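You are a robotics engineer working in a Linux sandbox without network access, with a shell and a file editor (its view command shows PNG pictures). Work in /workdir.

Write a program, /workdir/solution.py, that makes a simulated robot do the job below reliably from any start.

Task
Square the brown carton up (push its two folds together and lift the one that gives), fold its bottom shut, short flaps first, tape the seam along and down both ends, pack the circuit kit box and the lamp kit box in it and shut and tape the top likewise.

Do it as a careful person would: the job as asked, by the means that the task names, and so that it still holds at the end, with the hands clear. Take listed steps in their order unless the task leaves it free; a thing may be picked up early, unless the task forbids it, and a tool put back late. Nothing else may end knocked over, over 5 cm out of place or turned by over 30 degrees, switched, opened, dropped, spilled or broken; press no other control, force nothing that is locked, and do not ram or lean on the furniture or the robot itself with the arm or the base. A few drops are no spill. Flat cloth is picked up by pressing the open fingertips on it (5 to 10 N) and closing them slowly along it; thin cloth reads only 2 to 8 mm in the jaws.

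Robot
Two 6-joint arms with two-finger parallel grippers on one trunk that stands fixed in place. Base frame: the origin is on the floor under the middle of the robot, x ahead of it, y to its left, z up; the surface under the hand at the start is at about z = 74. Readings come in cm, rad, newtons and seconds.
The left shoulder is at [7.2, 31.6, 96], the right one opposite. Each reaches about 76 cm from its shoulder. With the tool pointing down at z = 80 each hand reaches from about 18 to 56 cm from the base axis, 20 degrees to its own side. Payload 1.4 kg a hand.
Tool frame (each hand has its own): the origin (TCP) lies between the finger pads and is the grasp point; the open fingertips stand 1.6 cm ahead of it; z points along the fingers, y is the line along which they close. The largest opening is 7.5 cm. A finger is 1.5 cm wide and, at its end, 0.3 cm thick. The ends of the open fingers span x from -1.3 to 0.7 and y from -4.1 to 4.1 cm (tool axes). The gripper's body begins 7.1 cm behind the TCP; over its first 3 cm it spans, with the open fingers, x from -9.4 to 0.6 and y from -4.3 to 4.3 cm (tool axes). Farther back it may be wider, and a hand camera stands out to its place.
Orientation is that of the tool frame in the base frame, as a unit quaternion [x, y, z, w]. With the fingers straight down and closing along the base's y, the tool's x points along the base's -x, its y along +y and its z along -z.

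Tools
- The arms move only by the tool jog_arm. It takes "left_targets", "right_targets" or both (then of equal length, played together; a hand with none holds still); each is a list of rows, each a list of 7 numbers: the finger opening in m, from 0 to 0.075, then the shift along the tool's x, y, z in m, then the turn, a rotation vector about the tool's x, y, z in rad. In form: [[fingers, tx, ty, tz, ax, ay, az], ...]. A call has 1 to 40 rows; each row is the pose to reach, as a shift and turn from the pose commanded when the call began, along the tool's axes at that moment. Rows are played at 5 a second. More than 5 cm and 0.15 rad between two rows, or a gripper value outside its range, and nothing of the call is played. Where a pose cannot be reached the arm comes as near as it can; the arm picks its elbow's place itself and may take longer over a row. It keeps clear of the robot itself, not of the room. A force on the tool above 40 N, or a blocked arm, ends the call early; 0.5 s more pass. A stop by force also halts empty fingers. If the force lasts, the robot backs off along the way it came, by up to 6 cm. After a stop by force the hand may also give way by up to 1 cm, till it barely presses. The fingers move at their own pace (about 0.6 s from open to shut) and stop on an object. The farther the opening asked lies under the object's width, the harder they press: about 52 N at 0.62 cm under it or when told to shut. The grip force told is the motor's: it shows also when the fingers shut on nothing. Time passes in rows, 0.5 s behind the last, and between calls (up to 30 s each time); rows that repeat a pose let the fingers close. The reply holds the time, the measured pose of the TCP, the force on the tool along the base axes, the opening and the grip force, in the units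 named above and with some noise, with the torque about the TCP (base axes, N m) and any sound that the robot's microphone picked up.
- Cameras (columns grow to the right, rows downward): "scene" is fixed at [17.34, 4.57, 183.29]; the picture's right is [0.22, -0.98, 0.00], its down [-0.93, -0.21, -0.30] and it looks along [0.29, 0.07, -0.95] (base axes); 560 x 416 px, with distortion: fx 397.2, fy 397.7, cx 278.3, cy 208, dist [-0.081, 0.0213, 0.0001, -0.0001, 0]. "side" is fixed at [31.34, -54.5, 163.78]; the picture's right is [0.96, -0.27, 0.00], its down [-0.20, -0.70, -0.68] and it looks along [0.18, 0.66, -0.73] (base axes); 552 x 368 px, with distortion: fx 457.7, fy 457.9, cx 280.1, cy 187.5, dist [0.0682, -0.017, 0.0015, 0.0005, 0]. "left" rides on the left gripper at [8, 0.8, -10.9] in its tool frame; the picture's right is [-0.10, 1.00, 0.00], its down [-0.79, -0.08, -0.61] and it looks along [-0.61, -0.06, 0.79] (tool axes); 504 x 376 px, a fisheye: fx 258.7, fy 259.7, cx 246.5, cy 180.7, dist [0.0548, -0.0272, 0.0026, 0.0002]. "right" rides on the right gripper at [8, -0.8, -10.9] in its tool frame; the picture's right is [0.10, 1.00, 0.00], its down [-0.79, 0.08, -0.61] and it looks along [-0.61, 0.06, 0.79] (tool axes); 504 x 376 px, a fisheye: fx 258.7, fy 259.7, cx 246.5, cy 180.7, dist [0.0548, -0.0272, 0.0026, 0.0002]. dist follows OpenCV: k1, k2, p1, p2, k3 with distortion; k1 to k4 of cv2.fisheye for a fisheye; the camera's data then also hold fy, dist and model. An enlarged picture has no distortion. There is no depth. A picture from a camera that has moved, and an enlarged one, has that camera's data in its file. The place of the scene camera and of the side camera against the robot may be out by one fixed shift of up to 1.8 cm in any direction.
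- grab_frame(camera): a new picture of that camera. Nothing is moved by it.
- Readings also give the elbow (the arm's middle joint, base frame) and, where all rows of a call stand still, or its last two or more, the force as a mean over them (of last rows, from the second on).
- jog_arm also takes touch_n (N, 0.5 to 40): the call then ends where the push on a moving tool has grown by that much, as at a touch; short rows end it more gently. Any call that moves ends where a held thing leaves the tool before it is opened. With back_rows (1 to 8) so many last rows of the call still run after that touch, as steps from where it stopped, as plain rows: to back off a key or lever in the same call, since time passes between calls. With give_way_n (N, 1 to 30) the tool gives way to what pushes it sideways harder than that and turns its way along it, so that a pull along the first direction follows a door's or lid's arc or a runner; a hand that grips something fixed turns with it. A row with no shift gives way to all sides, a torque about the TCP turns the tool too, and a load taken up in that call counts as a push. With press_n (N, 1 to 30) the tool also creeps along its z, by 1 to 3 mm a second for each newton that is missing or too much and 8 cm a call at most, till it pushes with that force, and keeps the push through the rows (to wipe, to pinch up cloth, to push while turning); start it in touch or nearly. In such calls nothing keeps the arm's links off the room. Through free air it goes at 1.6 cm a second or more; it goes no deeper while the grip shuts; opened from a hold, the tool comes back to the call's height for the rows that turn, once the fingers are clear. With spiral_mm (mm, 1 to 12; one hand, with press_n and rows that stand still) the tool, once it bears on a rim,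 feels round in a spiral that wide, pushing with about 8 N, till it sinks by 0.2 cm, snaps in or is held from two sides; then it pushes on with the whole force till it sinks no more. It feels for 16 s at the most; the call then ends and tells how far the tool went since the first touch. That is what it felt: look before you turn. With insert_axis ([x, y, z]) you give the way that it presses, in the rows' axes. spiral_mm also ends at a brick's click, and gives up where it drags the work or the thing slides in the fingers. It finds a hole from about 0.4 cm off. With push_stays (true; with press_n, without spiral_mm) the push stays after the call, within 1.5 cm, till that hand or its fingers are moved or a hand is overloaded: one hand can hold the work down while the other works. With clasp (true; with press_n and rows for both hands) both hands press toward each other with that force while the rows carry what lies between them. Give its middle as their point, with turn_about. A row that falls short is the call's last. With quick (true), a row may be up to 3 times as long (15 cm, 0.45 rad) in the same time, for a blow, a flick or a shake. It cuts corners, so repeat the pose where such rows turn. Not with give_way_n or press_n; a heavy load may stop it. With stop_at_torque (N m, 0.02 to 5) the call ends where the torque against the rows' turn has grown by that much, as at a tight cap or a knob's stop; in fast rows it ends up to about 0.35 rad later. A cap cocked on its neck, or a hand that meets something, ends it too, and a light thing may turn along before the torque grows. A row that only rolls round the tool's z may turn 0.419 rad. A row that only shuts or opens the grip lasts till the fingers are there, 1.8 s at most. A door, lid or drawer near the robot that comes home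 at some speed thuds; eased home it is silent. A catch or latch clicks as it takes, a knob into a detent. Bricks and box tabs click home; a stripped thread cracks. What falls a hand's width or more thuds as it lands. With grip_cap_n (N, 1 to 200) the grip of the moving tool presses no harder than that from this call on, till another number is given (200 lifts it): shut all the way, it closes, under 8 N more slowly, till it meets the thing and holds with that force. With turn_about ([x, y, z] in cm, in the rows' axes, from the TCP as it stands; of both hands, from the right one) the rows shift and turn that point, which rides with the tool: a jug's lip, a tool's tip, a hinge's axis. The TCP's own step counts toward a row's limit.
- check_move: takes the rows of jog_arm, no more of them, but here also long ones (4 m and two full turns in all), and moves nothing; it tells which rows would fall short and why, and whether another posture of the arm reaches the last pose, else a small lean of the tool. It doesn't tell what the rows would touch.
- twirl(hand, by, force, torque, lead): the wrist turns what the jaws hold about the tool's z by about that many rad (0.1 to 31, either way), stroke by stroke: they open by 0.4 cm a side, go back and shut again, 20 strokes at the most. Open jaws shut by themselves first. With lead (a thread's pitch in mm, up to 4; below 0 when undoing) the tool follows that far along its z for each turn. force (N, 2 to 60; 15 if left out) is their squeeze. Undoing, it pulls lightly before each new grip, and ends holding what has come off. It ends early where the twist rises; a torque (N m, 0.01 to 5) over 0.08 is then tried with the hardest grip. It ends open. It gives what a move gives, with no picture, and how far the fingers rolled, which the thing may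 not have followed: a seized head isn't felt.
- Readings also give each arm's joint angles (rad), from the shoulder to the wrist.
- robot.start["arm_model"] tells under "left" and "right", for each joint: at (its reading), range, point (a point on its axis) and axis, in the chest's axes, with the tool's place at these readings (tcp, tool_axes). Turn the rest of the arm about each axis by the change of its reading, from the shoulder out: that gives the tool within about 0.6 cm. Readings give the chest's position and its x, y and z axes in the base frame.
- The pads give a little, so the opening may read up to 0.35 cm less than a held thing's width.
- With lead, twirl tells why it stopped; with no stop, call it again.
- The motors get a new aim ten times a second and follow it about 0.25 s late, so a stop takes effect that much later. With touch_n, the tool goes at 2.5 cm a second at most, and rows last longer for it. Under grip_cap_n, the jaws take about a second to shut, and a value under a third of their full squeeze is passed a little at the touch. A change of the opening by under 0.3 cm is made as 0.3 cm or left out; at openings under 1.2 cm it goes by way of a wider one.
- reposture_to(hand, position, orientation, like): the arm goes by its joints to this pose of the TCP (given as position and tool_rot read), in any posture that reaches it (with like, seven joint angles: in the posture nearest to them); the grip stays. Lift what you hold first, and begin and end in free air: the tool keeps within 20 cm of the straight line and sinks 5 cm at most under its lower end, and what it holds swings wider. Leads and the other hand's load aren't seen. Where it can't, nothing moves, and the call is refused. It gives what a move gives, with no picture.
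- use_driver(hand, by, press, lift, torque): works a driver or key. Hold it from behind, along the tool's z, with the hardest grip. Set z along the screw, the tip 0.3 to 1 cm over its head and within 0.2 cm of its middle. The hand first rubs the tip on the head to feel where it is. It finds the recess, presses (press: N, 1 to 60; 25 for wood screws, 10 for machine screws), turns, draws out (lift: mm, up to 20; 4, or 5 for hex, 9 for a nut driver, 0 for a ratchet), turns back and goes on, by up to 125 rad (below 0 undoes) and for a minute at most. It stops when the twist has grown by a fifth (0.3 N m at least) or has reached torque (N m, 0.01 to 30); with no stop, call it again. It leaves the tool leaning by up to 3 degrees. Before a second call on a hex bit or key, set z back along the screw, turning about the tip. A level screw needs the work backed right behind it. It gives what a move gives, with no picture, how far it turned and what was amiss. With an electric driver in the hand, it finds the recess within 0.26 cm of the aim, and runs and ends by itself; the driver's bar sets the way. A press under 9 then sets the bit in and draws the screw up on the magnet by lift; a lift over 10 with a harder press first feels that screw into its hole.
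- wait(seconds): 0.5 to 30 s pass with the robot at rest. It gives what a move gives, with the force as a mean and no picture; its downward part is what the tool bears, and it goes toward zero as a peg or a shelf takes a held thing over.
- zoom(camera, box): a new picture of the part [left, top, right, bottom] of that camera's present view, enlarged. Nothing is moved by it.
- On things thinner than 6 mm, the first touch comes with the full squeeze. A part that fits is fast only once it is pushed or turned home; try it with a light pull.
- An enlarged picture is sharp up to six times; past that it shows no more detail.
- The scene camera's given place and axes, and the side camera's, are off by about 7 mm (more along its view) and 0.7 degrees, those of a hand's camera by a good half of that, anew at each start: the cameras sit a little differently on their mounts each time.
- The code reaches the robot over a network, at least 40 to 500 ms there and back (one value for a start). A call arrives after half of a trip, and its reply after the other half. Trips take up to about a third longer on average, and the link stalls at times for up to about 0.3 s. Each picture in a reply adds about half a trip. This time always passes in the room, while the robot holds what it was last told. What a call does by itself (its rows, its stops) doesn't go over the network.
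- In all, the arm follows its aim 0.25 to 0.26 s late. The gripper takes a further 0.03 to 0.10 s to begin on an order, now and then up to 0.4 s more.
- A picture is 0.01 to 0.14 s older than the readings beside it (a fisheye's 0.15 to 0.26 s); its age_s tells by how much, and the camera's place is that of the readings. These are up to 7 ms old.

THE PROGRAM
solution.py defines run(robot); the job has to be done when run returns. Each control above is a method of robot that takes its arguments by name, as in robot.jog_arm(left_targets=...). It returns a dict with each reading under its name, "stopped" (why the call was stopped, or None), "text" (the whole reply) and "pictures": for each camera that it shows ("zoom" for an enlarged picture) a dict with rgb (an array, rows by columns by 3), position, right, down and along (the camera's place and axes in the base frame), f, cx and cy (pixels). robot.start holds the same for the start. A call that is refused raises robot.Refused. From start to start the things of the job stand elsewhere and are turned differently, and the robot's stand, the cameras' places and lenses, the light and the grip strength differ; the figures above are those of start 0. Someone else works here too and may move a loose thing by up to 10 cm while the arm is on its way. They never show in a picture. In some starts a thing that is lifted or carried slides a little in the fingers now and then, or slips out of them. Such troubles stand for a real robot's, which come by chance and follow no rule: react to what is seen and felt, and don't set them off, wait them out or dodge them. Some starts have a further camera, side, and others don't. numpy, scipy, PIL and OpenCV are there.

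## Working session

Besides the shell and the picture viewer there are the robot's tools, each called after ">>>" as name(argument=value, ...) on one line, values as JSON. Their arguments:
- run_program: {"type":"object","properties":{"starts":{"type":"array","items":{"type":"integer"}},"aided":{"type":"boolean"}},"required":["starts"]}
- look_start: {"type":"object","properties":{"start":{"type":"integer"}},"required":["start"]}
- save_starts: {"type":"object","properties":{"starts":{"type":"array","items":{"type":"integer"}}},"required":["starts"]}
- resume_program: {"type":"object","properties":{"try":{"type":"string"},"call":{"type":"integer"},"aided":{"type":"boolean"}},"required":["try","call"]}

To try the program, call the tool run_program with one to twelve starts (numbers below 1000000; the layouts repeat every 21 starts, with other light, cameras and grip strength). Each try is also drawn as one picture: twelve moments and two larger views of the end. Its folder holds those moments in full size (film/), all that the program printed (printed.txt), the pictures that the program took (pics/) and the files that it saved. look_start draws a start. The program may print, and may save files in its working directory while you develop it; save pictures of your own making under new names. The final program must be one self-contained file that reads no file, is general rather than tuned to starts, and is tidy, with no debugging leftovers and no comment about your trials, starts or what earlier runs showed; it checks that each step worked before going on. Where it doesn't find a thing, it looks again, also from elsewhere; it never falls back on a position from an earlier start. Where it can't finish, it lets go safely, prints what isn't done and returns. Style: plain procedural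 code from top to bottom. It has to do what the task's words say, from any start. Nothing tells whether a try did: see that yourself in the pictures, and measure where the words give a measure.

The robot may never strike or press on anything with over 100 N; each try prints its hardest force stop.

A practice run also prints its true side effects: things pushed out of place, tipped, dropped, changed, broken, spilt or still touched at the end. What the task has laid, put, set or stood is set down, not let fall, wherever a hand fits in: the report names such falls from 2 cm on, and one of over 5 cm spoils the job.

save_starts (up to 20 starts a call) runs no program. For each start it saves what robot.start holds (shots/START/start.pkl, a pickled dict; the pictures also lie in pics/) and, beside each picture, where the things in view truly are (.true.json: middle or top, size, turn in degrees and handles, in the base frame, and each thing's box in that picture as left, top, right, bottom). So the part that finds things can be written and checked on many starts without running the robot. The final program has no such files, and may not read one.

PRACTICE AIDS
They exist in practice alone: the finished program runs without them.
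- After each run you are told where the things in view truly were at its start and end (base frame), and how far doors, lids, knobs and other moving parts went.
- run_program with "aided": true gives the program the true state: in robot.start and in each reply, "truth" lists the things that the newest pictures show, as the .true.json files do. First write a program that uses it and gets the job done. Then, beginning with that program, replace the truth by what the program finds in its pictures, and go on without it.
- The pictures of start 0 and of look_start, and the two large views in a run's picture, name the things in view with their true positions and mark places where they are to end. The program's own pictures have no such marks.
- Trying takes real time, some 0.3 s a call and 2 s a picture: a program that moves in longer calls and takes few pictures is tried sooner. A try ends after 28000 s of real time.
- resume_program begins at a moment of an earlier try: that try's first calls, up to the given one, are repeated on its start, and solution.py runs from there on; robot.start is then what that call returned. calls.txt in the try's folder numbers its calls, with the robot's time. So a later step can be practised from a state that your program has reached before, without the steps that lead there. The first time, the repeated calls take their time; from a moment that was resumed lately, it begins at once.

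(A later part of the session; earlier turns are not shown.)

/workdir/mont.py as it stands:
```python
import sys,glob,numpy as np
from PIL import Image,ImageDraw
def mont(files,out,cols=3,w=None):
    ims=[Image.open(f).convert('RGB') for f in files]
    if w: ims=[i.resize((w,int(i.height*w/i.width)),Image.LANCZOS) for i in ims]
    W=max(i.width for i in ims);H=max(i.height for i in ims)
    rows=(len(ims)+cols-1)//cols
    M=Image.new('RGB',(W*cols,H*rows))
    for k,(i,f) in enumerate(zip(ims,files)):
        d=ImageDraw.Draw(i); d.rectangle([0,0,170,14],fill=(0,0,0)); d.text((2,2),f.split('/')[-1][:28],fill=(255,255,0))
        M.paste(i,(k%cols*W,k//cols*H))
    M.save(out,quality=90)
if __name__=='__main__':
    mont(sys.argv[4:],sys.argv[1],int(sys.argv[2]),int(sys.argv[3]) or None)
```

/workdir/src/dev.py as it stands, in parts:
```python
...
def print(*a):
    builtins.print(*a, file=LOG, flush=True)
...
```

View /workdir/v/a.jpg

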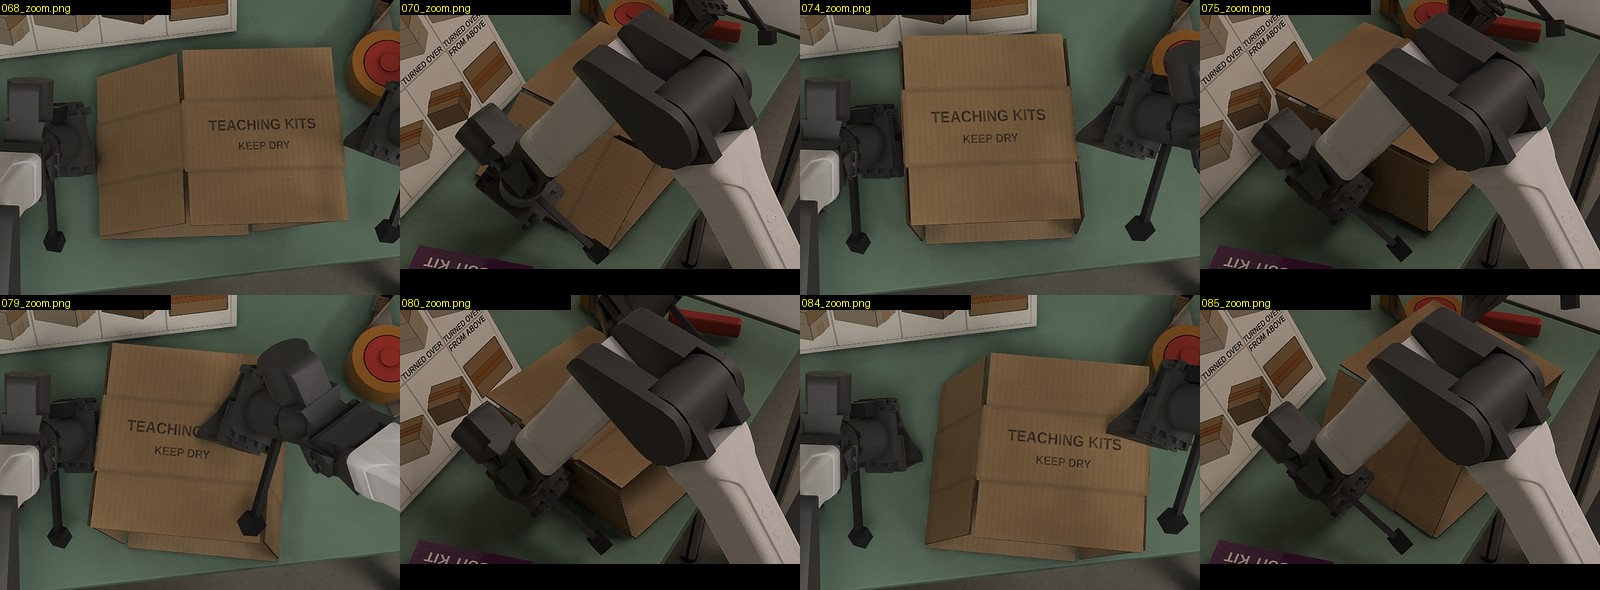

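```bash
cd /workdir && ls && cat src/kin.py && cat src/dev.py && cat mk.sh last.sh
```

```text
e1.py
e2.py
e3.py
e4.py
e5.py
e6.py
e7.py
fkcheck.py
last.sh
lay.py
mk.sh
mont.py
pics
runs
sheet.py
shots
solution.py
src
start0
v
import numpy as np
from scipy.spatial.transform import Rotation
np.set_printoptions(precision=2, suppress=True, linewidth=150)
UP = np.array([0.0, 0.0, 1.0])
BASE = {"left": np.array([6.0, 30.0, 96.0]), "right": np.array([6.0, -30.0, 96.0])}
WRIST = np.array([-4.4, 0.0, -16.63])
TOOL0 = np.array([[0.0, 0, 1], [0, 1, 0], [-1, 0, 0]])
LOW = np.array([-2.58, -1.536, 0.035, -1.536, -1.536, -2.059])
HIGH = np.array([2.58, 2.059, 3.054, 1.536, 1.536, 2.059])
def unit(v):
    v = np.asarray(v, float)
    return v / np.linalg.norm(v)
def rot(axis, deg):
    return Rotation.from_rotvec(unit(axis) * np.radians(deg)).as_matrix()
def frame(p, R=np.eye(3)):
    T = np.eye(4); T[:3, :3] = R; T[:3, 3] = p
    return T
def at(T, p):
    return np.asarray(p, float) @ T[:3, :3].T + T[:3, 3]
def inv(T):
    return np.linalg.inv(T)
def aim(z, x=None, y=None):
    z = unit(z)
    if x is None:
        x = np.cross(y, z)
    x = unit(np.asarray(x, float) - np.dot(x, z) * z)
    return np.column_stack([x, np.cross(z, x), z])
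def heading(az, down):
    a, d = np.radians(az), np.radians(down)
    return np.array([np.cos(a) * np.cos(d), np.sin(a) * np.cos(d), -np.sin(d)])
def tool(az, down, roll=0.0):
    """Fingers along compass heading az, pitched down; roll 0: jaws level, straight finger edge underneath."""
    return rot(UP, az) @ rot([0, 1, 0], down) @ rot([1, 0, 0], roll) @ TOOL0
def joints(hand, T):
    R = T[:3, :3]
    w = at(T, WRIST) - BASE[hand]
    a1 = np.arctan2(w[1], w[0])
    c, s = np.cos(a1), np.sin(a1)
    M = np.array([[c, s, 0], [-s, c, 0], [0, 0, 1]]) @ R @ TOOL0.T
    a5 = np.arcsin(np.clip(M[1, 0], -1, 1))
    pitch = np.arctan2(-M[2, 0], M[0, 0])
    a6 = np.arctan2(-M[1, 2], M[1, 1])
    r = np.hypot(w[0], w[1]) - 2.0 - 7.4 * np.cos(pitch)
    h = w[2] + 7.4 * np.sin(pitch)
    d = np.hypot(r, h)
    l1, l2 = 26.4, 25.22
    bend = np.arccos(np.clip((d * d - l1 * l1 - l2 * l2) / (2 * l1 * l2), -1, 1))
    a2 = np.arctan2(r, h) - np.arctan2(l2 * np.sin(bend), l1 + l2 * np.cos(bend))
    a3 = bend + np.arctan2(6.0, 24.5)
    a4 = (pitch - (a2 + a3 - np.pi / 2) + np.pi) % (2 * np.pi) - np.pi
    return np.array([a1, a2, a3, a4, a5, a6]), l1 + l2 - d
def margin(hand, T):
    """Room to the nearest joint limit in degrees; a centimetre of spare reach counts as 5."""
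    q, spare = joints(hand, T)
    return min(np.degrees(min((q - LOW).min(), (HIGH - q).min())), 5 * spare)
def blend(A, B, s):
    v = Rotation.from_matrix(A[:3, :3].T @ B[:3, :3]).as_rotvec()
    return frame(A[:3, 3] + s * (B[:3, 3] - A[:3, 3]), A[:3, :3] @ Rotation.from_rotvec(s * v).as_matrix())
def apart(A, B):
    return np.linalg.norm(A[:3, 3] - B[:3, 3]), Rotation.from_matrix(A[:3, :3].T @ B[:3, :3]).magnitude()
import time, pickle
from PIL import Image
S = {}
HANDS = ("left", "right")
def note(r):
    if "left_position" in r or "right_position" in r:
        for h in HANDS:
            if h + "_position" in r:
                S["pose"][h] = frame(r[h + "_position"], Rotation.from_quat(r[h + "_tool_rot"]).as_matrix())
                S["force"][h] = np.array(r[h + "_force"]); S["gap"][h] = r[h + "_finger_gap"]
    if "truth" in r: S["truth"] = {t["name"]: t for t in r["truth"]}
    S["last"] = r
    return r
def begin(robot):
    S.update(robot=robot, pose={}, force={}, gap={}, n=0)
    note(robot.start)
    S["cmd"] = {h: S["pose"][h].copy() for h in HANDS}
    S["grip"] = {h: 7.5 if S["gap"][h] > 7.2 else S["gap"][h] for h in HANDS}
    S["mem"] = {}
    if RESUME:
        import base64
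        S.update(pickle.loads(base64.b64decode(RESUME)))
        CAM.update(S.get("cams", {}))
def record():
    with open("states.pkl", "ab") as f:
        pickle.dump({**{k: S[k] for k in ("n", "cmd", "grip", "mem")}, "cams": {c: {**p, "rgb": np.zeros(p["rgb"].shape[:2] + (0,))} for c, p in CAM.items()}}, f)
def call(name, **kw):
    record()
    S["n"] += 1
    return note(getattr(S["robot"], name)(**kw))
def move(left=None, right=None, grip={}, step=3.0, turn=0.12, hold=0, **opt):
    ways = {h: (w if isinstance(w, list) else [w]) for h, w in (("left", left), ("right", right)) if w is not None}
    for h in grip:
        ways.setdefault(h, [S["cmd"][h]])
    n = max(len(w) for w in ways.values())
    ways = {h: [S["cmd"][h]] + w + [w[-1]] * (n - len(w)) for h, w in ways.items()}
    S["grip"].update(grip)
    path = {h: [] for h in ways}
    for i in range(n):
        k = 1
        for h, w in ways.items():
            d, a = apart(w[i], w[i + 1])
            k = max(k, int(np.ceil(d / step)), int(np.ceil(a / turn)))
        for h, w in ways.items():
            path[h] += [blend(w[i], w[i + 1], (j + 1) / k) for j in range(k)]
    for h in path:
        path[h] += [path[h][-1]] * hold
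        m = min(margin(h, T) for T in path[h])
        if m < 2: print("!! margin", h, round(m, 1))
    first = dict(S["cmd"])
    total = len(next(iter(path.values())))
    for i in range(0, total, 40):
        kw = dict(opt)
        for h in path:
            rows = []
            for T in path[h][i:i + 40]:
                D = inv(S["cmd"][h]) @ T
                rows.append([S["grip"][h] / 100] + list(D[:3, 3] / 100) + list(Rotation.from_matrix(D[:3, :3]).as_rotvec()))
            kw[h + "_targets"] = [[float(x) for x in row] for row in rows]
        r = call("jog_arm", **kw)
        for h in path:
            S["cmd"][h] = path[h][i:i + 40][-1]
        if r["stopped"]:
            if "as was asked" not in r["stopped"]: print("STOP", r["stopped"][:90])
            for h in path:
                pts = ([first[h]] + path[h])[i:i + 41]
                fine = [blend(a, b, s) for a, b in zip(pts, pts[1:]) for s in np.linspace(0, 1, 11)] + [blend(pts[0], pts[1], s) for s in np.linspace(-6, 0, 31)]
                S["cmd"][h] = min(fine, key=lambda T: np.dot(apart(T, S["pose"][h]), [1, 10]))
                if "measured one" in r["stopped"]: S["cmd"][h] = S["pose"][h].copy()
            break
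    return r
def f1(v, n=1): return ",".join(f"{x:.{n}f}" for x in v)
def show(tag="", hands=HANDS):
    out = f"[{S['n']}] {tag} "
    for h in hands:
        if h not in HANDS: h = {"l": "left", "r": "right"}[h]
        e = S["pose"][h][:3, 3] - S["cmd"][h][:3, 3]
        out += f"{h[0].upper()} {f1(S['pose'][h][:3,3])} e{f1(e)} F{f1(S['force'][h],0)} g{S['gap'][h]:.1f} "
    print(out)
def parts():
    T = S.get("truth", {})
    g = lambda n: f"{T['brown carton ' + n]['now']:.0f}" if 'brown carton ' + n in T else "-"
    c = T.get("brown carton")
    print("    ", f"c {f1(c['centre'])} y{c['yaw']:.0f} t{c['tilt']}" if c else "", "wall", g("right wall"), g("left wall"),
          *(e + "(lrfb) " + " ".join(g(f"{s} {e} flap") for s in ("left", "right", "front", "back")) for e in ("bottom", "top")))
def shift(h, d):
    return frame(d) @ S["cmd"][h]
def proj(p, P):
    d = np.asarray(P, float) - p["position"]
    return np.array([p["cx"] + p["f"] * (d @ p["right"]) / (d @ p["along"]), p["cy"] + p["f"] * (d @ p["down"]) / (d @ p["along"])])
CAM = {}
def snap(cam, P=None, rad=22):
    if P is None: return call("grab_frame", camera=cam)["pictures"][cam]
    if cam not in CAM or cam in HANDS: CAM[cam] = S["robot"].start["pictures"][cam] if cam in S["robot"].start.get("pictures",{}) and cam not in HANDS else snap(cam)
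    p = CAM[cam]; c = proj(p, P); w = p["f"] * rad / np.linalg.norm(np.asarray(P) - p["position"])
    H, W = p["rgb"].shape[:2]
    box = [int(max(0, c[0] - w)), int(max(0, c[1] - w * .75)), int(min(W, c[0] + w)), int(min(H, c[1] + w * .75))]
    return call("zoom", camera=cam, box=box)["pictures"]["zoom"]

TIP = np.array([-0.3, 0, 1.6])
def tip(P, R, off=TIP):
    return frame(np.asarray(P, float) - R @ off, R)
import builtins
LOG = open("log.txt", "a")
def print(*a):
    builtins.print(*a, file=LOG, flush=True)
def save(name="state"):
    pickle.dump({k: S[k] for k in S if k not in ("robot", "last")}, open(name + ".pkl", "wb"))
def cam_pose(hand, eye, target, roll=0.0):
    s = 1 if hand == "left" else -1
    along = unit([-0.61, -0.06 * s, 0.79]); right = unit([-0.1 * s, 1, 0]); right = unit(right - (right @ along) * along)
    C = frame([8, 0.8 * s, -10.9], np.column_stack([right, np.cross(along, right), along]))
    z = unit(np.asarray(target, float) - eye); x = unit(np.cross(UP, z))
    W = frame(eye, np.column_stack([x, np.cross(z, x), z]) @ rot([0, 0, 1], roll))
    return W @ inv(C)
def touch(h, d, n=13, step=0.2, back=0.1):
    r = move(**{h: shift(h, d)}, step=step, touch_n=n)
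    hit = bool(r["stopped"])
    if hit and back: move(**{h: shift(h, -back * unit(d))}, hold=1)
    return hit
def wall():
    T = S["truth"]
    return [T[n]["now"] for n in ("brown carton right wall", "brown carton left wall") if n in T], T.get("brown carton", {}).get("tilt")
def qread(h, r=None):
    q = np.array((r or S["last"])[h + "_joint angles"])[[0, 1, 3, 4, 5, 6]]
    s = 1 if h == "right" else -1
    return np.array([s * q[0], q[1], q[2], q[3], -s * (q[4] - np.pi / 2), s * q[5]])
def chain(h, q):
    R1 = rot(UP, np.degrees(q[0])); ay = R1[:, 1]
    p1 = BASE[h]; p2 = p1 + 2 * R1[:, 0]
    R2 = R1 @ rot([0, 1, 0], np.degrees(q[1])); p3 = p2 + R2 @ [0, 0, 26.4]
    R3 = R2 @ rot([0, 1, 0], np.degrees(q[2]) - 90); p4 = p3 + R3 @ [24.5, 0, 6]
    R4 = R3 @ rot([0, 1, 0], np.degrees(q[3])); p5 = p4 + R4 @ [7.4, 0, 0]
    R5 = R4 @ rot(UP, np.degrees(q[4])); R = R5 @ rot([1, 0, 0], np.degrees(q[5])) @ TOOL0
    return [p1, p2, p3, p4, p5, p5], [UP, ay, ay, ay, R4[:, 2], R5[:, 0]], frame(p5 - R @ WRIST, R)
def jshow(tag, h):
    r = S["last"]; q = qread(h); P, A, T = chain(h, q)
    F = np.array(r[h + "_force"]); M = np.array(r[h + "_ft_torque"])
    tau = [a @ (M + np.cross(T[:3, 3] - p, F) / 100) for p, a in zip(P, A)]
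    print(f"[{S['n']}] {tag} {h[0]} z{T[2,3]:.2f} e{f1(S['pose'][h][:3,3]-S['cmd'][h][:3,3])} dq {f1(np.degrees(q - joints(h, S['cmd'][h])[0]))} tau {f1(tau)} F{f1(F,0)}")
def balls(h, T, gap):
    out = []
    for s in (-1, 1):
        for x, z, r in ((-0.3, 1.0, .6), (-0.6, -0.5, .8), (-0.3, -2.5, .9), (-2.2, -2.5, .9), (-0.5, -5, 1.1), (-3, -5, 1.1), (-5, -5.5, 1.1), (-8.3, -7.3, 1.1), (-4.4, -7.3, 1.1), (-0.5, -7.3, 1.1)):
            out.append([x, s * (gap / 2 + r - .4), z, r])
    out += [[x, y, -8.8, 1.5] for x in (-8, -4.4, -0.8) for y in (-2.9, 0, 2.9)]
    out += [[-4.4, 0, z, 3.2] for z in (-12, -16, -19.5)]
    yc = 0.8 if h == "left" else -0.8
    out += [[2, yc, -11.3, .7], [5, yc, -11.3, .7], [8.6, yc, -11.4, 1.7]]
    out = np.array(out); out[:, :3] = at(T, out[:, :3])
    P, A, _ = chain(h, joints(h, T)[0])
    arm = [[*(P[4] + 6 * A[4]), 3.5], [*P[3], 4.0]] + [[*(P[3] + s * (P[2] - P[3])), 3.8] for s in (.25, .5, .75, 1)]
    return np.vstack([out, arm])
def gap_to(B, box, half):
    q = np.abs(at(inv(box), B[:, :3])) - half
    return np.linalg.norm(np.maximum(q, 0), axis=1) + np.minimum(q.max(1), 0) - B[:, 3]
def resync(h, T=None):
    T = S["cmd"][h] if T is None else T
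    call("reposture_to", hand=h, position=[float(x) for x in T[:3, 3]], orientation=[float(x) for x in Rotation.from_matrix(T[:3, :3]).as_quat()])
    S["cmd"][h] = T.copy()
def land(h, depth=4, back=0.0):
    for _ in range(4):
        hit = touch(h, [0, 0, -depth], n=12, back=0)
        move(**{h: shift(h, [0, 0, -.15])}, hold=3)
        if S["force"][h][2] > 7: break
    z = S["pose"][h][2, 3]
    return z
def settle(want, n=3, tol=0.08):
    for _ in range(n):
        err = {h: np.asarray(p) - S["pose"][h][:3, 3] for h, p in want.items()}
        if max(np.abs(e).max() for e in err.values()) < tol: break
        move(**{h: shift(h, e) for h, e in err.items()}, step=.5, hold=2)
#!/bin/bash
python3 - "$@" <<'P'
import sys,pickle,base64,os
a=sys.argv[1:]; res=None
if len(a)>1:
    with open(a[1]+'/states.pkl','rb') as f:
        while True:
            try: st=pickle.load(f)
            except EOFError: break
            if st['n']==int(a[2]): res=base64.b64encode(pickle.dumps(st)).decode()
    assert res
src=''.join(open(f).read() for f in ['src/kin.py','src/dev.py']+[f for f in ['src/steps.py'] if os.path.exists(f)]+[a[0]])
src+=f'\nRESUME={res!r}\n_run=run\ndef run(robot):\n    try: _run(robot)\n    finally: record()\n'
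compile(src,'solution.py','exec'); open('solution.py','w').write(src)
P
#!/bin/bash
d=$(ls -d runs/* | tail -1); echo $d; cat $d/log.txt $d/printed.txt 2>/dev/null; tail -1 $d/calls.txt
python3 mont.py v/a.jpg ${1:-3} ${2:-480} $(ls $d/pics/*zoom.png | tail -${3:-6})
```

View /workdir/start0/pics/000_scene.png

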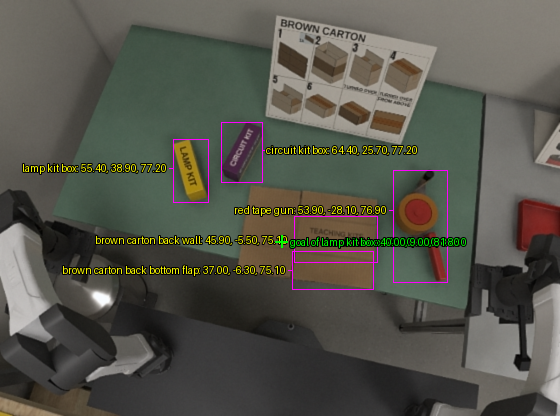

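```bash
cd /workdir && cat e7.py; ls shots/2/pics; python3 -c "
import json
for t in json.load(open('shots/2/pics/000_scene.true.json')): print(json.dumps(t)[:420])
"; ls runs; cat runs/016_start2/log.txt
```

```text
def run(robot):
    begin(robot); S['n']=46
    c=-104; RL=tool(c+35,48,-60); RR=tool(c+180-25,48,70)
    S['cmd']={'left':frame(S['pose']['left'][:3,3]-[2.0,5.9,-2.7],RL),'right':frame(S['pose']['right'][:3,3]-[-.5,-5.8,-3.6],RR)}
    u=heading(-97,0)
    snap('scene'); call('wait',seconds=2); parts()
    R0=S['cmd']['right'].copy(); L0=S['cmd']['left'].copy()
    for a,rel in ((20,0.1),(35,.4),(50,.55),(70,.6),(90,.6),(110,.6)):
        r=np.radians(a); r0=np.radians(10)
        d=-u*15*(np.cos(r0)-np.cos(r))+UP*15*(np.sin(r)-np.sin(r0))
        move(right=frame(d+rel*np.array([-.5,-5.8,-3.6]))@R0,left=frame(rel*np.array([2,5.9,-2.7]))@L0,step=.7,hold=2); show(f'a{a}'); parts()
        if a in(35,70,110): snap('scene',[47,0,80],28); snap('side',[47,0,80],28)
    move(right=shift('right',u*14+UP*2),step=1,hold=2); show('rel'); parts()
    call('wait',seconds=5); parts()
    snap('scene',[47,0,80],28); snap('side',[47,0,80],28)
000_left.json
000_left.png
000_left.true.json
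000_right.json
000_right.png
000_right.true.json
000_scene.json
000_scene.png
000_scene.true.json
000_side.json
000_side.png
000_side.true.json
"time_s"
"things"
002_start1
003_start0
005_start3
006_start3
007_start3
008_start3
009_start3
010_start2
011_start2
012_start2
013_start2
014_start2
015_start2
016_start2
     c 48.0,4.8,74.8 y-97 t3 wall 10 10 bottom(lrfb) 0 -0 0 0 top(lrfb) 0 - 0 0
[49] a20 L 48.1,16.1,76.3 e1.7,5.5,-2.5 F-2,20,1 g0.0 R 43.2,-20.1,79.6 e-0.1,-5.5,-3.3 F-4,-22,1 g0.0 
     c 48.1,4.8,74.8 y-96 t3 wall 20 20 bottom(lrfb) 0 -0 0 0 top(lrfb) 0 - 0 0
[50] a35 L 48.2,16.6,75.8 e1.2,4.2,-2.1 F-6,16,1 g0.0 R 44.5,-18.4,83.3 e1.1,-3.8,-2.0 F-5,-17,6 g0.0 
     c 48.4,5.1,74.6 y-94 t2 wall 36 36 bottom(lrfb) 0 -0 0 0 top(lrfb) 0 - 0 0
[55] a50 L 48.1,16.8,75.7 e0.8,3.6,-1.8 F-5,13,2 g0.0 R 45.5,-13.7,87.8 e1.9,-0.9,0.1 F-0,-10,9 g0.0 
     c 48.5,5.1,74.6 y-93 t2 wall 64 64 bottom(lrfb) 0 -0 0 0 top(lrfb) 0 - 0 0
[56] a70 L 47.3,14.3,76.8 e-0.1,0.7,-0.5 F-6,2,1 g0.0 R 44.5,-8.7,89.9 e0.4,-0.1,-0.3 F-4,-4,1 g0.0 
     c 47.4,2.0,75.3 y-93 t6 wall 100 100 bottom(lrfb) 0 -0 0 0 top(lrfb) 0 - 0 0
[59] a90 L 47.5,14.3,77.0 e0.1,0.8,-0.4 F-1,6,1 g0.0 R 44.2,-5.1,89.2 e-0.5,-1.5,-1.8 F-8,-9,-1 g0.0 
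     c 44.6,-0.3,76.3 y-105 t8 wall 126 126 bottom(lrfb) 0 -0 0 0 top(lrfb) 0 - 1 0
[60] a110 L 47.3,13.8,77.2 e-0.0,0.3,-0.2 F-2,3,1 g0.0 R 45.6,1.4,89.8 e0.2,-0.1,-0.3 F-5,-5,2 g0.0 
     c 44.6,0.1,74.2 y-102 t0 wall 106 106 bottom(lrfb) 0 -0 0 0 top(lrfb) 0 - 1 0
[63] rel L 47.3,13.7,77.3 e-0.1,0.2,-0.1 F-2,0,1 g0.0 R 44.2,-12.4,91.5 e0.5,-0.1,-0.6 F5,2,-0 g0.0 
     c 44.6,0.1,74.2 y-102 t0 wall 64 64 bottom(lrfb) 0 -0 0 0 top(lrfb) 0 -0 1 0
     c 44.6,0.1,74.2 y-102 t0 wall 64 64 bottom(lrfb) 0 -0 0 0 top(lrfb) 0 -0 1 0
```

```bash
cd /workdir && cat lay.py | head -30; python3 lay.py | head -24; ls v | head -80
```

```text
import pickle,json,numpy as np,glob,os
for s in sorted((int(x) for x in os.listdir('shots')),key=lambda s:(s%21,s)):
    d=pickle.load(open(f'shots/{s}/start.pkl','rb'))
    T={}
    for f in glob.glob(f'shots/{s}/pics/*.true.json'):
        for th in json.load(open(f))['things']: T[th['name']]=th
    g=lambda n:(f"{T[n]['centre'][:2]} {T[n]['yaw']}" if n in T else '-')
    b=T.get('brown carton back wall')
    bw=f"{b['centre'][:2]} {np.degrees(np.arctan2(-b['axis'][1],-b['axis'][0])):.0f}" if b else '-'
    print(s%21,s,'back',bw,'| C',g('circuit kit box'),'| L',g('lamp kit box'),'| gun',g('red tape gun'),'| scene',d['pictures']['scene']['position'].round(),'side',d['pictures']['side']['position'].round())
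0 0 back [45.9, -5.5] 5 | C [64.4, 25.7] -12.0 | L [55.4, 38.9] -149.0 | gun [53.9, -28.1] 21.0 | scene [ 17.   5. 183.] side [ 31. -54. 164.]
0 21 back [45.9, -5.5] 5 | C [64.4, 25.7] -12.0 | L [55.4, 38.9] -149.0 | gun [53.9, -28.1] 21.0 | scene [ 29.  42. 176.] side [ 30. -56. 140.]
1 1 back [57.5, -23.0] 31 | C [51.2, 13.3] 169.0 | L [48.2, 24.9] 20.0 | gun [58.6, -46.1] 10.0 | scene [ 30.   1. 185.] side [ 84. -62. 154.]
1 22 back [57.5, -23.0] 31 | C [51.1, 13.4] 169.0 | L [48.2, 24.9] 20.0 | gun - | scene [ 25.  22. 178.] side [ 30. -69. 143.]
2 2 back [44.3, -9.8] -14 | C [49.1, 32.3] 18.0 | L [45.8, 46.6] -130.0 | gun [54.0, -29.7] 16.0 | scene [ 18.   9. 185.] side [  9.  69. 159.]
2 23 back [44.3, -9.8] -14 | C [49.1, 32.3] 18.0 | L [45.8, 46.6] -130.0 | gun [54.0, -29.7] 16.0 | scene [ 22.  24. 185.] side [ 78.  80. 145.]
2 5000 back [44.3, -9.8] -14 | C [49.1, 32.4] 18.0 | L [45.8, 46.6] -130.0 | gun [54.0, -29.7] 16.0 | scene [ 17.   4. 184.] side [ 79. -52. 156.]
3 3 back [47.0, -5.5] -0 | C [49.5, 28.0] 2.0 | L [50.0, 35.8] 173.0 | gun [50.4, -29.6] 10.0 | scene [ 32.   8. 188.] side [ 85. -90. 172.]
3 5001 back [47.0, -5.5] -0 | C [49.5, 28.0] 2.0 | L [50.0, 35.8] 173.0 | gun [50.4, -29.6] 10.0 | scene [ 33.  22. 180.] side [ -5.  73. 190.]
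4 4 back [44.2, -14.6] -26 | C [52.8, 20.5] -151.0 | L [56.5, 34.1] 31.0 | gun [49.3, -39.7] 13.0 | scene [  8.  12. 217.] side [ 26. -48. 170.]
4 5002 back [44.2, -14.5] -26 | C [52.8, 20.5] -151.0 | L [56.5, 34.2] 31.0 | gun [49.3, -39.7] 13.0 | scene [ 26.   1. 186.] side [ 40. -57. 166.]
5 5 back [46.0, -14.7] -10 | C [50.2, 19.4] 28.0 | L [59.8, 35.2] 144.0 | gun [54.3, -36.6] 35.0 | scene [  2. -19. 210.] side [ 60. -67. 149.]
5 5003 back [46.0, -14.7] -10 | C [50.2, 19.4] 28.0 | L [59.8, 35.2] 144.0 | gun [54.3, -36.6] 35.0 | scene [ 15.  15. 180.] side [ 84. -59. 147.]
6 6 back [52.0, -0.5] -0 | C [57.8, 31.5] -2.0 | L [50.6, 43.7] -52.0 | gun [55.4, -24.6] 10.0 | scene [ 38.  23. 180.] side [ 34. -42. 153.]
7 7 back [52.0, -10.5] -0 | C [60.1, 20.4] -3.0 | L [52.5, 42.1] 51.0 | gun - | scene [ 31.  38. 178.] side [ 27. -87. 161.]
8 8 back [61.6, 9.1] 66 | C [43.7, 34.5] -5.0 | L [50.2, 45.1] -23.0 | gun [53.6, -20.3] -6.0 | scene [ 15.  32. 174.] side [ 42. -50. 142.]
9 9 back [42.0, -15.5] -0 | C [49.9, 18.2] 165.0 | L [42.0, 35.9] -128.0 | gun [45.4, -39.6] 10.0 | scene [ 28.  13. 179.] side [ 67. -50. 154.]
10 10 back [51.8, -12.2] 8 | C [64.0, 23.0] 174.0 | L [50.5, 36.1] 179.0 | gun - | scene [ 31.  29. 178.] side [ 17. -55. 141.]
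11 11 back [53.6, -6.7] 3 | C [38.2, 38.4] 106.0 | L [48.8, 43.9] 90.0 | gun [47.9, -25.8] -13.0 | scene [ 27.  26. 183.] side [  6. -43. 161.]
12 12 back [46.0, -4.7] -16 | C [46.3, 26.7] 0.0 | L [38.3, 41.5] -58.0 | gun [45.9, -27.6] 20.0 | scene [ 18.  29. 175.] side [ 13. -44. 160.]
13 13 back [47.0, -10.5] -0 | C [49.5, 23.0] 2.0 | L [50.4, 36.1] 103.0 | gun [50.4, -34.6] 10.0 | scene [ 33.   3. 179.] side [ 16. -65. 190.]
14 14 back [46.9, -30.8] -23 | C [65.9, 0.2] -42.0 | L [78.3, 13.1] -180.0 | gun [36.8, -47.4] -24.0 | scene [ 57.  35. 182.] side [109.  -0. 167.]
14 35 back [46.9, -30.8] -23 | C [65.9, 0.2] -42.0 | L [78.3, 13.1] -180.0 | gun [36.8, -47.4] -24.0 | scene [ 60.  33. 182.] side [122.   5. 154.]
14 77777 back [46.9, -30.8] -23 | C [65.9, 0.2] -42.0 | L [78.3, 13.1] -180.0 | gun [36.8, -47.4] -24.0 | scene [ 53.  30. 184.] side [ 46.  78. 150.]
a.jpg
b.jpg
sheet0.png
sheet1.png
```

```bash
cd /workdir && python3 -c "
import json
for t in json.load(open('shots/2/pics/000_scene.true.json'))['things']: print(json.dumps(t)[:520])
"; python3 lay.py | tail -n +25 | awk '!s[$1]++' | cut -c1-120; ls runs/*/pics/*zoom* | head -50; tail -3 runs/016_start2/calls.txt | cut -c1-200
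```

```text
{"name": "brown carton", "centre": [48.0, 4.7, 74.2], "size": [22.0, 10.1, 0.4], "yaw": -104.0, "tilt": 0, "foot_top_z": [74.0, 74.3]}
{"name": "circuit kit box", "centre": [49.1, 32.3, 77.2], "size": [16.0, 4.8, 6.5], "yaw": 18.0, "tilt": 0, "foot_top_z": [74.0, 80.5], "box": [166, 173, 207, 238]}
{"name": "brown carton inside", "top": [43.6, 5.8, 81.8], "size": [20.8, 13.8], "yaw": -104.0}
{"name": "lamp kit box", "centre": [45.8, 46.6, 77.2], "size": [16.0, 4.8, 6.5], "yaw": -130.0, "tilt": 0, "foot_top_z": [74.0, 80.5], "box": [102, 196, 167, 248]}
{"name": "red tape gun", "centre": [54.0, -29.7, 76.9], "size": [30.7, 12.5, 5.8], "yaw": 16.0, "tilt": 0, "foot_top_z": [74.0, 79.8], "handles": [[45.5, -33.9, 76.9]], "box": [378, 107, 444, 213]}
{"name": "brown carton right bottom flap", "centre": [35.2, -11.1, 74.4], "handles": [[32.9, -8.1, 74.4]], "moves": "turns", "axis": [0.24, 0.97, -0.03], "pivot": [38.9, -12.1, 74.4], "now": -0.0, "shut_open": [90.0, 0.0]}
{"name": "brown carton right wall", "centre": [43.4, -13.2, 74.4], "moves": "turns", "axis": [-0.97, 0.24, 0.0], "pivot": [45.3, -5.9, 74.3], "now": 2.0, "shut_open": [90.0, 0.0]}
{"name": "brown carton back bottom flap", "centre": [35.7, -7.6, 75.1], "handles": [[31.9, -10.4, 75.1]], "moves": "turns", "axis": [-0.24, -0.97, 0.0], "pivot": [39.4, -8.6, 75.1], "now": 0.0, "shut_open": [90.0, 0.0], "box": [298, 220, 380, 258]}
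{"name": "brown carton back wall", "centre": [44.3, -9.8, 75.1], "moves": "turns", "axis": [-0.97, 0.24, 0.0], "pivot": [41.6, -20.5, 74.9], "now": 178.0, "shut_open": [90.0, 0.0], "box": [300, 184, 384, 231]}
{"name": "brown carton back top flap", "centre": [52.9, -12.0, 75.1], "handles": [[55.8, -12.7, 75.1]], "moves": "turns", "axis": [0.24, 0.97, 0.0], "pivot": [49.2, -11.0, 75.1], "now": 0.0, "shut_open": [90.0, 0.0], "box": [306, 159, 384, 195]}
{"name": "scrap tray", "centre": [56.5, -63.0, 75.5], "size": [13.0, 15.0, 3.0], "yaw": -90.0, "tilt": 0, "foot_top_z": [74.0, 77.0], "box": [486, 119, 536, 174]}
15 15 back [47.8, -6.3] -3 | C [54.5, 28.0] 2.0 | L [48.9, 42.4] 40.0 | gun - | scene [ 38.   7. 182.] side [ 23.  74. 1
16 16 back [41.2, -30.5] -27 | C [67.2, -8.7] -42.0 | L [73.8, 2.8] 123.0 | gun [34.3, -50.8] -15.0 | scene [ 61.   8. 1
17 17 back [46.2, -16.8] -20 | C [51.2, 17.5] -10.0 | L [61.5, 29.9] 146.0 | gun [55.3, -38.6] 15.0 | scene [ 47.   7. 1
18 18 back [39.4, 4.7] -34 | C [41.7, 37.4] -15.0 | L [47.3, 52.9] -13.0 | gun [53.3, -19.6] 31.0 | scene [ 39.  28. 181
19 19 back [49.8, -15.8] -1 | C [52.8, 17.5] -11.0 | L [46.7, 32.1] -36.0 | gun [57.6, -34.8] 24.0 | scene [ 30. -30. 18
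20 104 back [49.3, -6.1] -9 | C [59.6, 29.6] 12.0 | L [44.2, 47.2] -91.0 | gun [56.6, -28.1] 25.0 | scene [ 38.  24. 182
runs/003_start0/pics/001_zoom.json
runs/003_start0/pics/001_zoom.png
runs/003_start0/pics/002_zoom.json
runs/003_start0/pics/002_zoom.png
runs/003_start0/pics/003_zoom.json
runs/003_start0/pics/003_zoom.png
runs/003_start0/pics/004_zoom.json
runs/003_start0/pics/004_zoom.png
runs/003_start0/pics/005_zoom.json
runs/003_start0/pics/005_zoom.png
runs/003_start0/pics/006_zoom.json
runs/003_start0/pics/006_zoom.png
runs/003_start0/pics/007_zoom.json
runs/003_start0/pics/007_zoom.png
runs/003_start0/pics/008_zoom.json
runs/003_start0/pics/008_zoom.png
runs/003_start0/pics/009_zoom.json
runs/003_start0/pics/009_zoom.png
runs/003_start0/pics/010_zoom.json
runs/003_start0/pics/010_zoom.png
runs/003_start0/pics/011_zoom.json
runs/003_start0/pics/011_zoom.png
runs/003_start0/pics/013_zoom.json
runs/003_start0/pics/013_zoom.png
runs/003_start0/pics/014_zoom.json
runs/003_start0/pics/014_zoom.png
runs/003_start0/pics/015_zoom.json
runs/003_start0/pics/015_zoom.png
runs/005_start3/pics/009_zoom.json
runs/005_start3/pics/009_zoom.png
runs/005_start3/pics/010_zoom.json
runs/005_start3/pics/010_zoom.png
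runs/005_start3/pics/013_zoom.json
runs/005_start3/pics/013_zoom.png
runs/005_start3/pics/014_zoom.json
runs/005_start3/pics/014_zoom.png
runs/006_start3/pics/002_zoom.json
runs/006_start3/pics/002_zoom.png
runs/006_start3/pics/006_zoom.json
runs/006_start3/pics/006_zoom.png
runs/006_start3/pics/009_zoom.json
runs/006_start3/pics/009_zoom.png
runs/006_start3/pics/011_zoom.json
runs/006_start3/pics/011_zoom.png
runs/006_start3/pics/014_zoom.json
runs/006_start3/pics/014_zoom.png
runs/006_start3/pics/016_zoom.json
runs/006_start3/pics/016_zoom.png
runs/006_start3/pics/019_zoom.json
runs/006_start3/pics/019_zoom.png
64 109.4 s wait
65 109.6 s zoom
66 109.8 s zoom
```

```bash
cd /workdir && python3 mont.py v/a.jpg 5 320 runs/003_start0/pics/*zoom.png; python3 mont.py v/b.jpg 2 640 $(ls runs/016_start2/pics/*zoom.png | tail -2)
```

```text
(no output)
```

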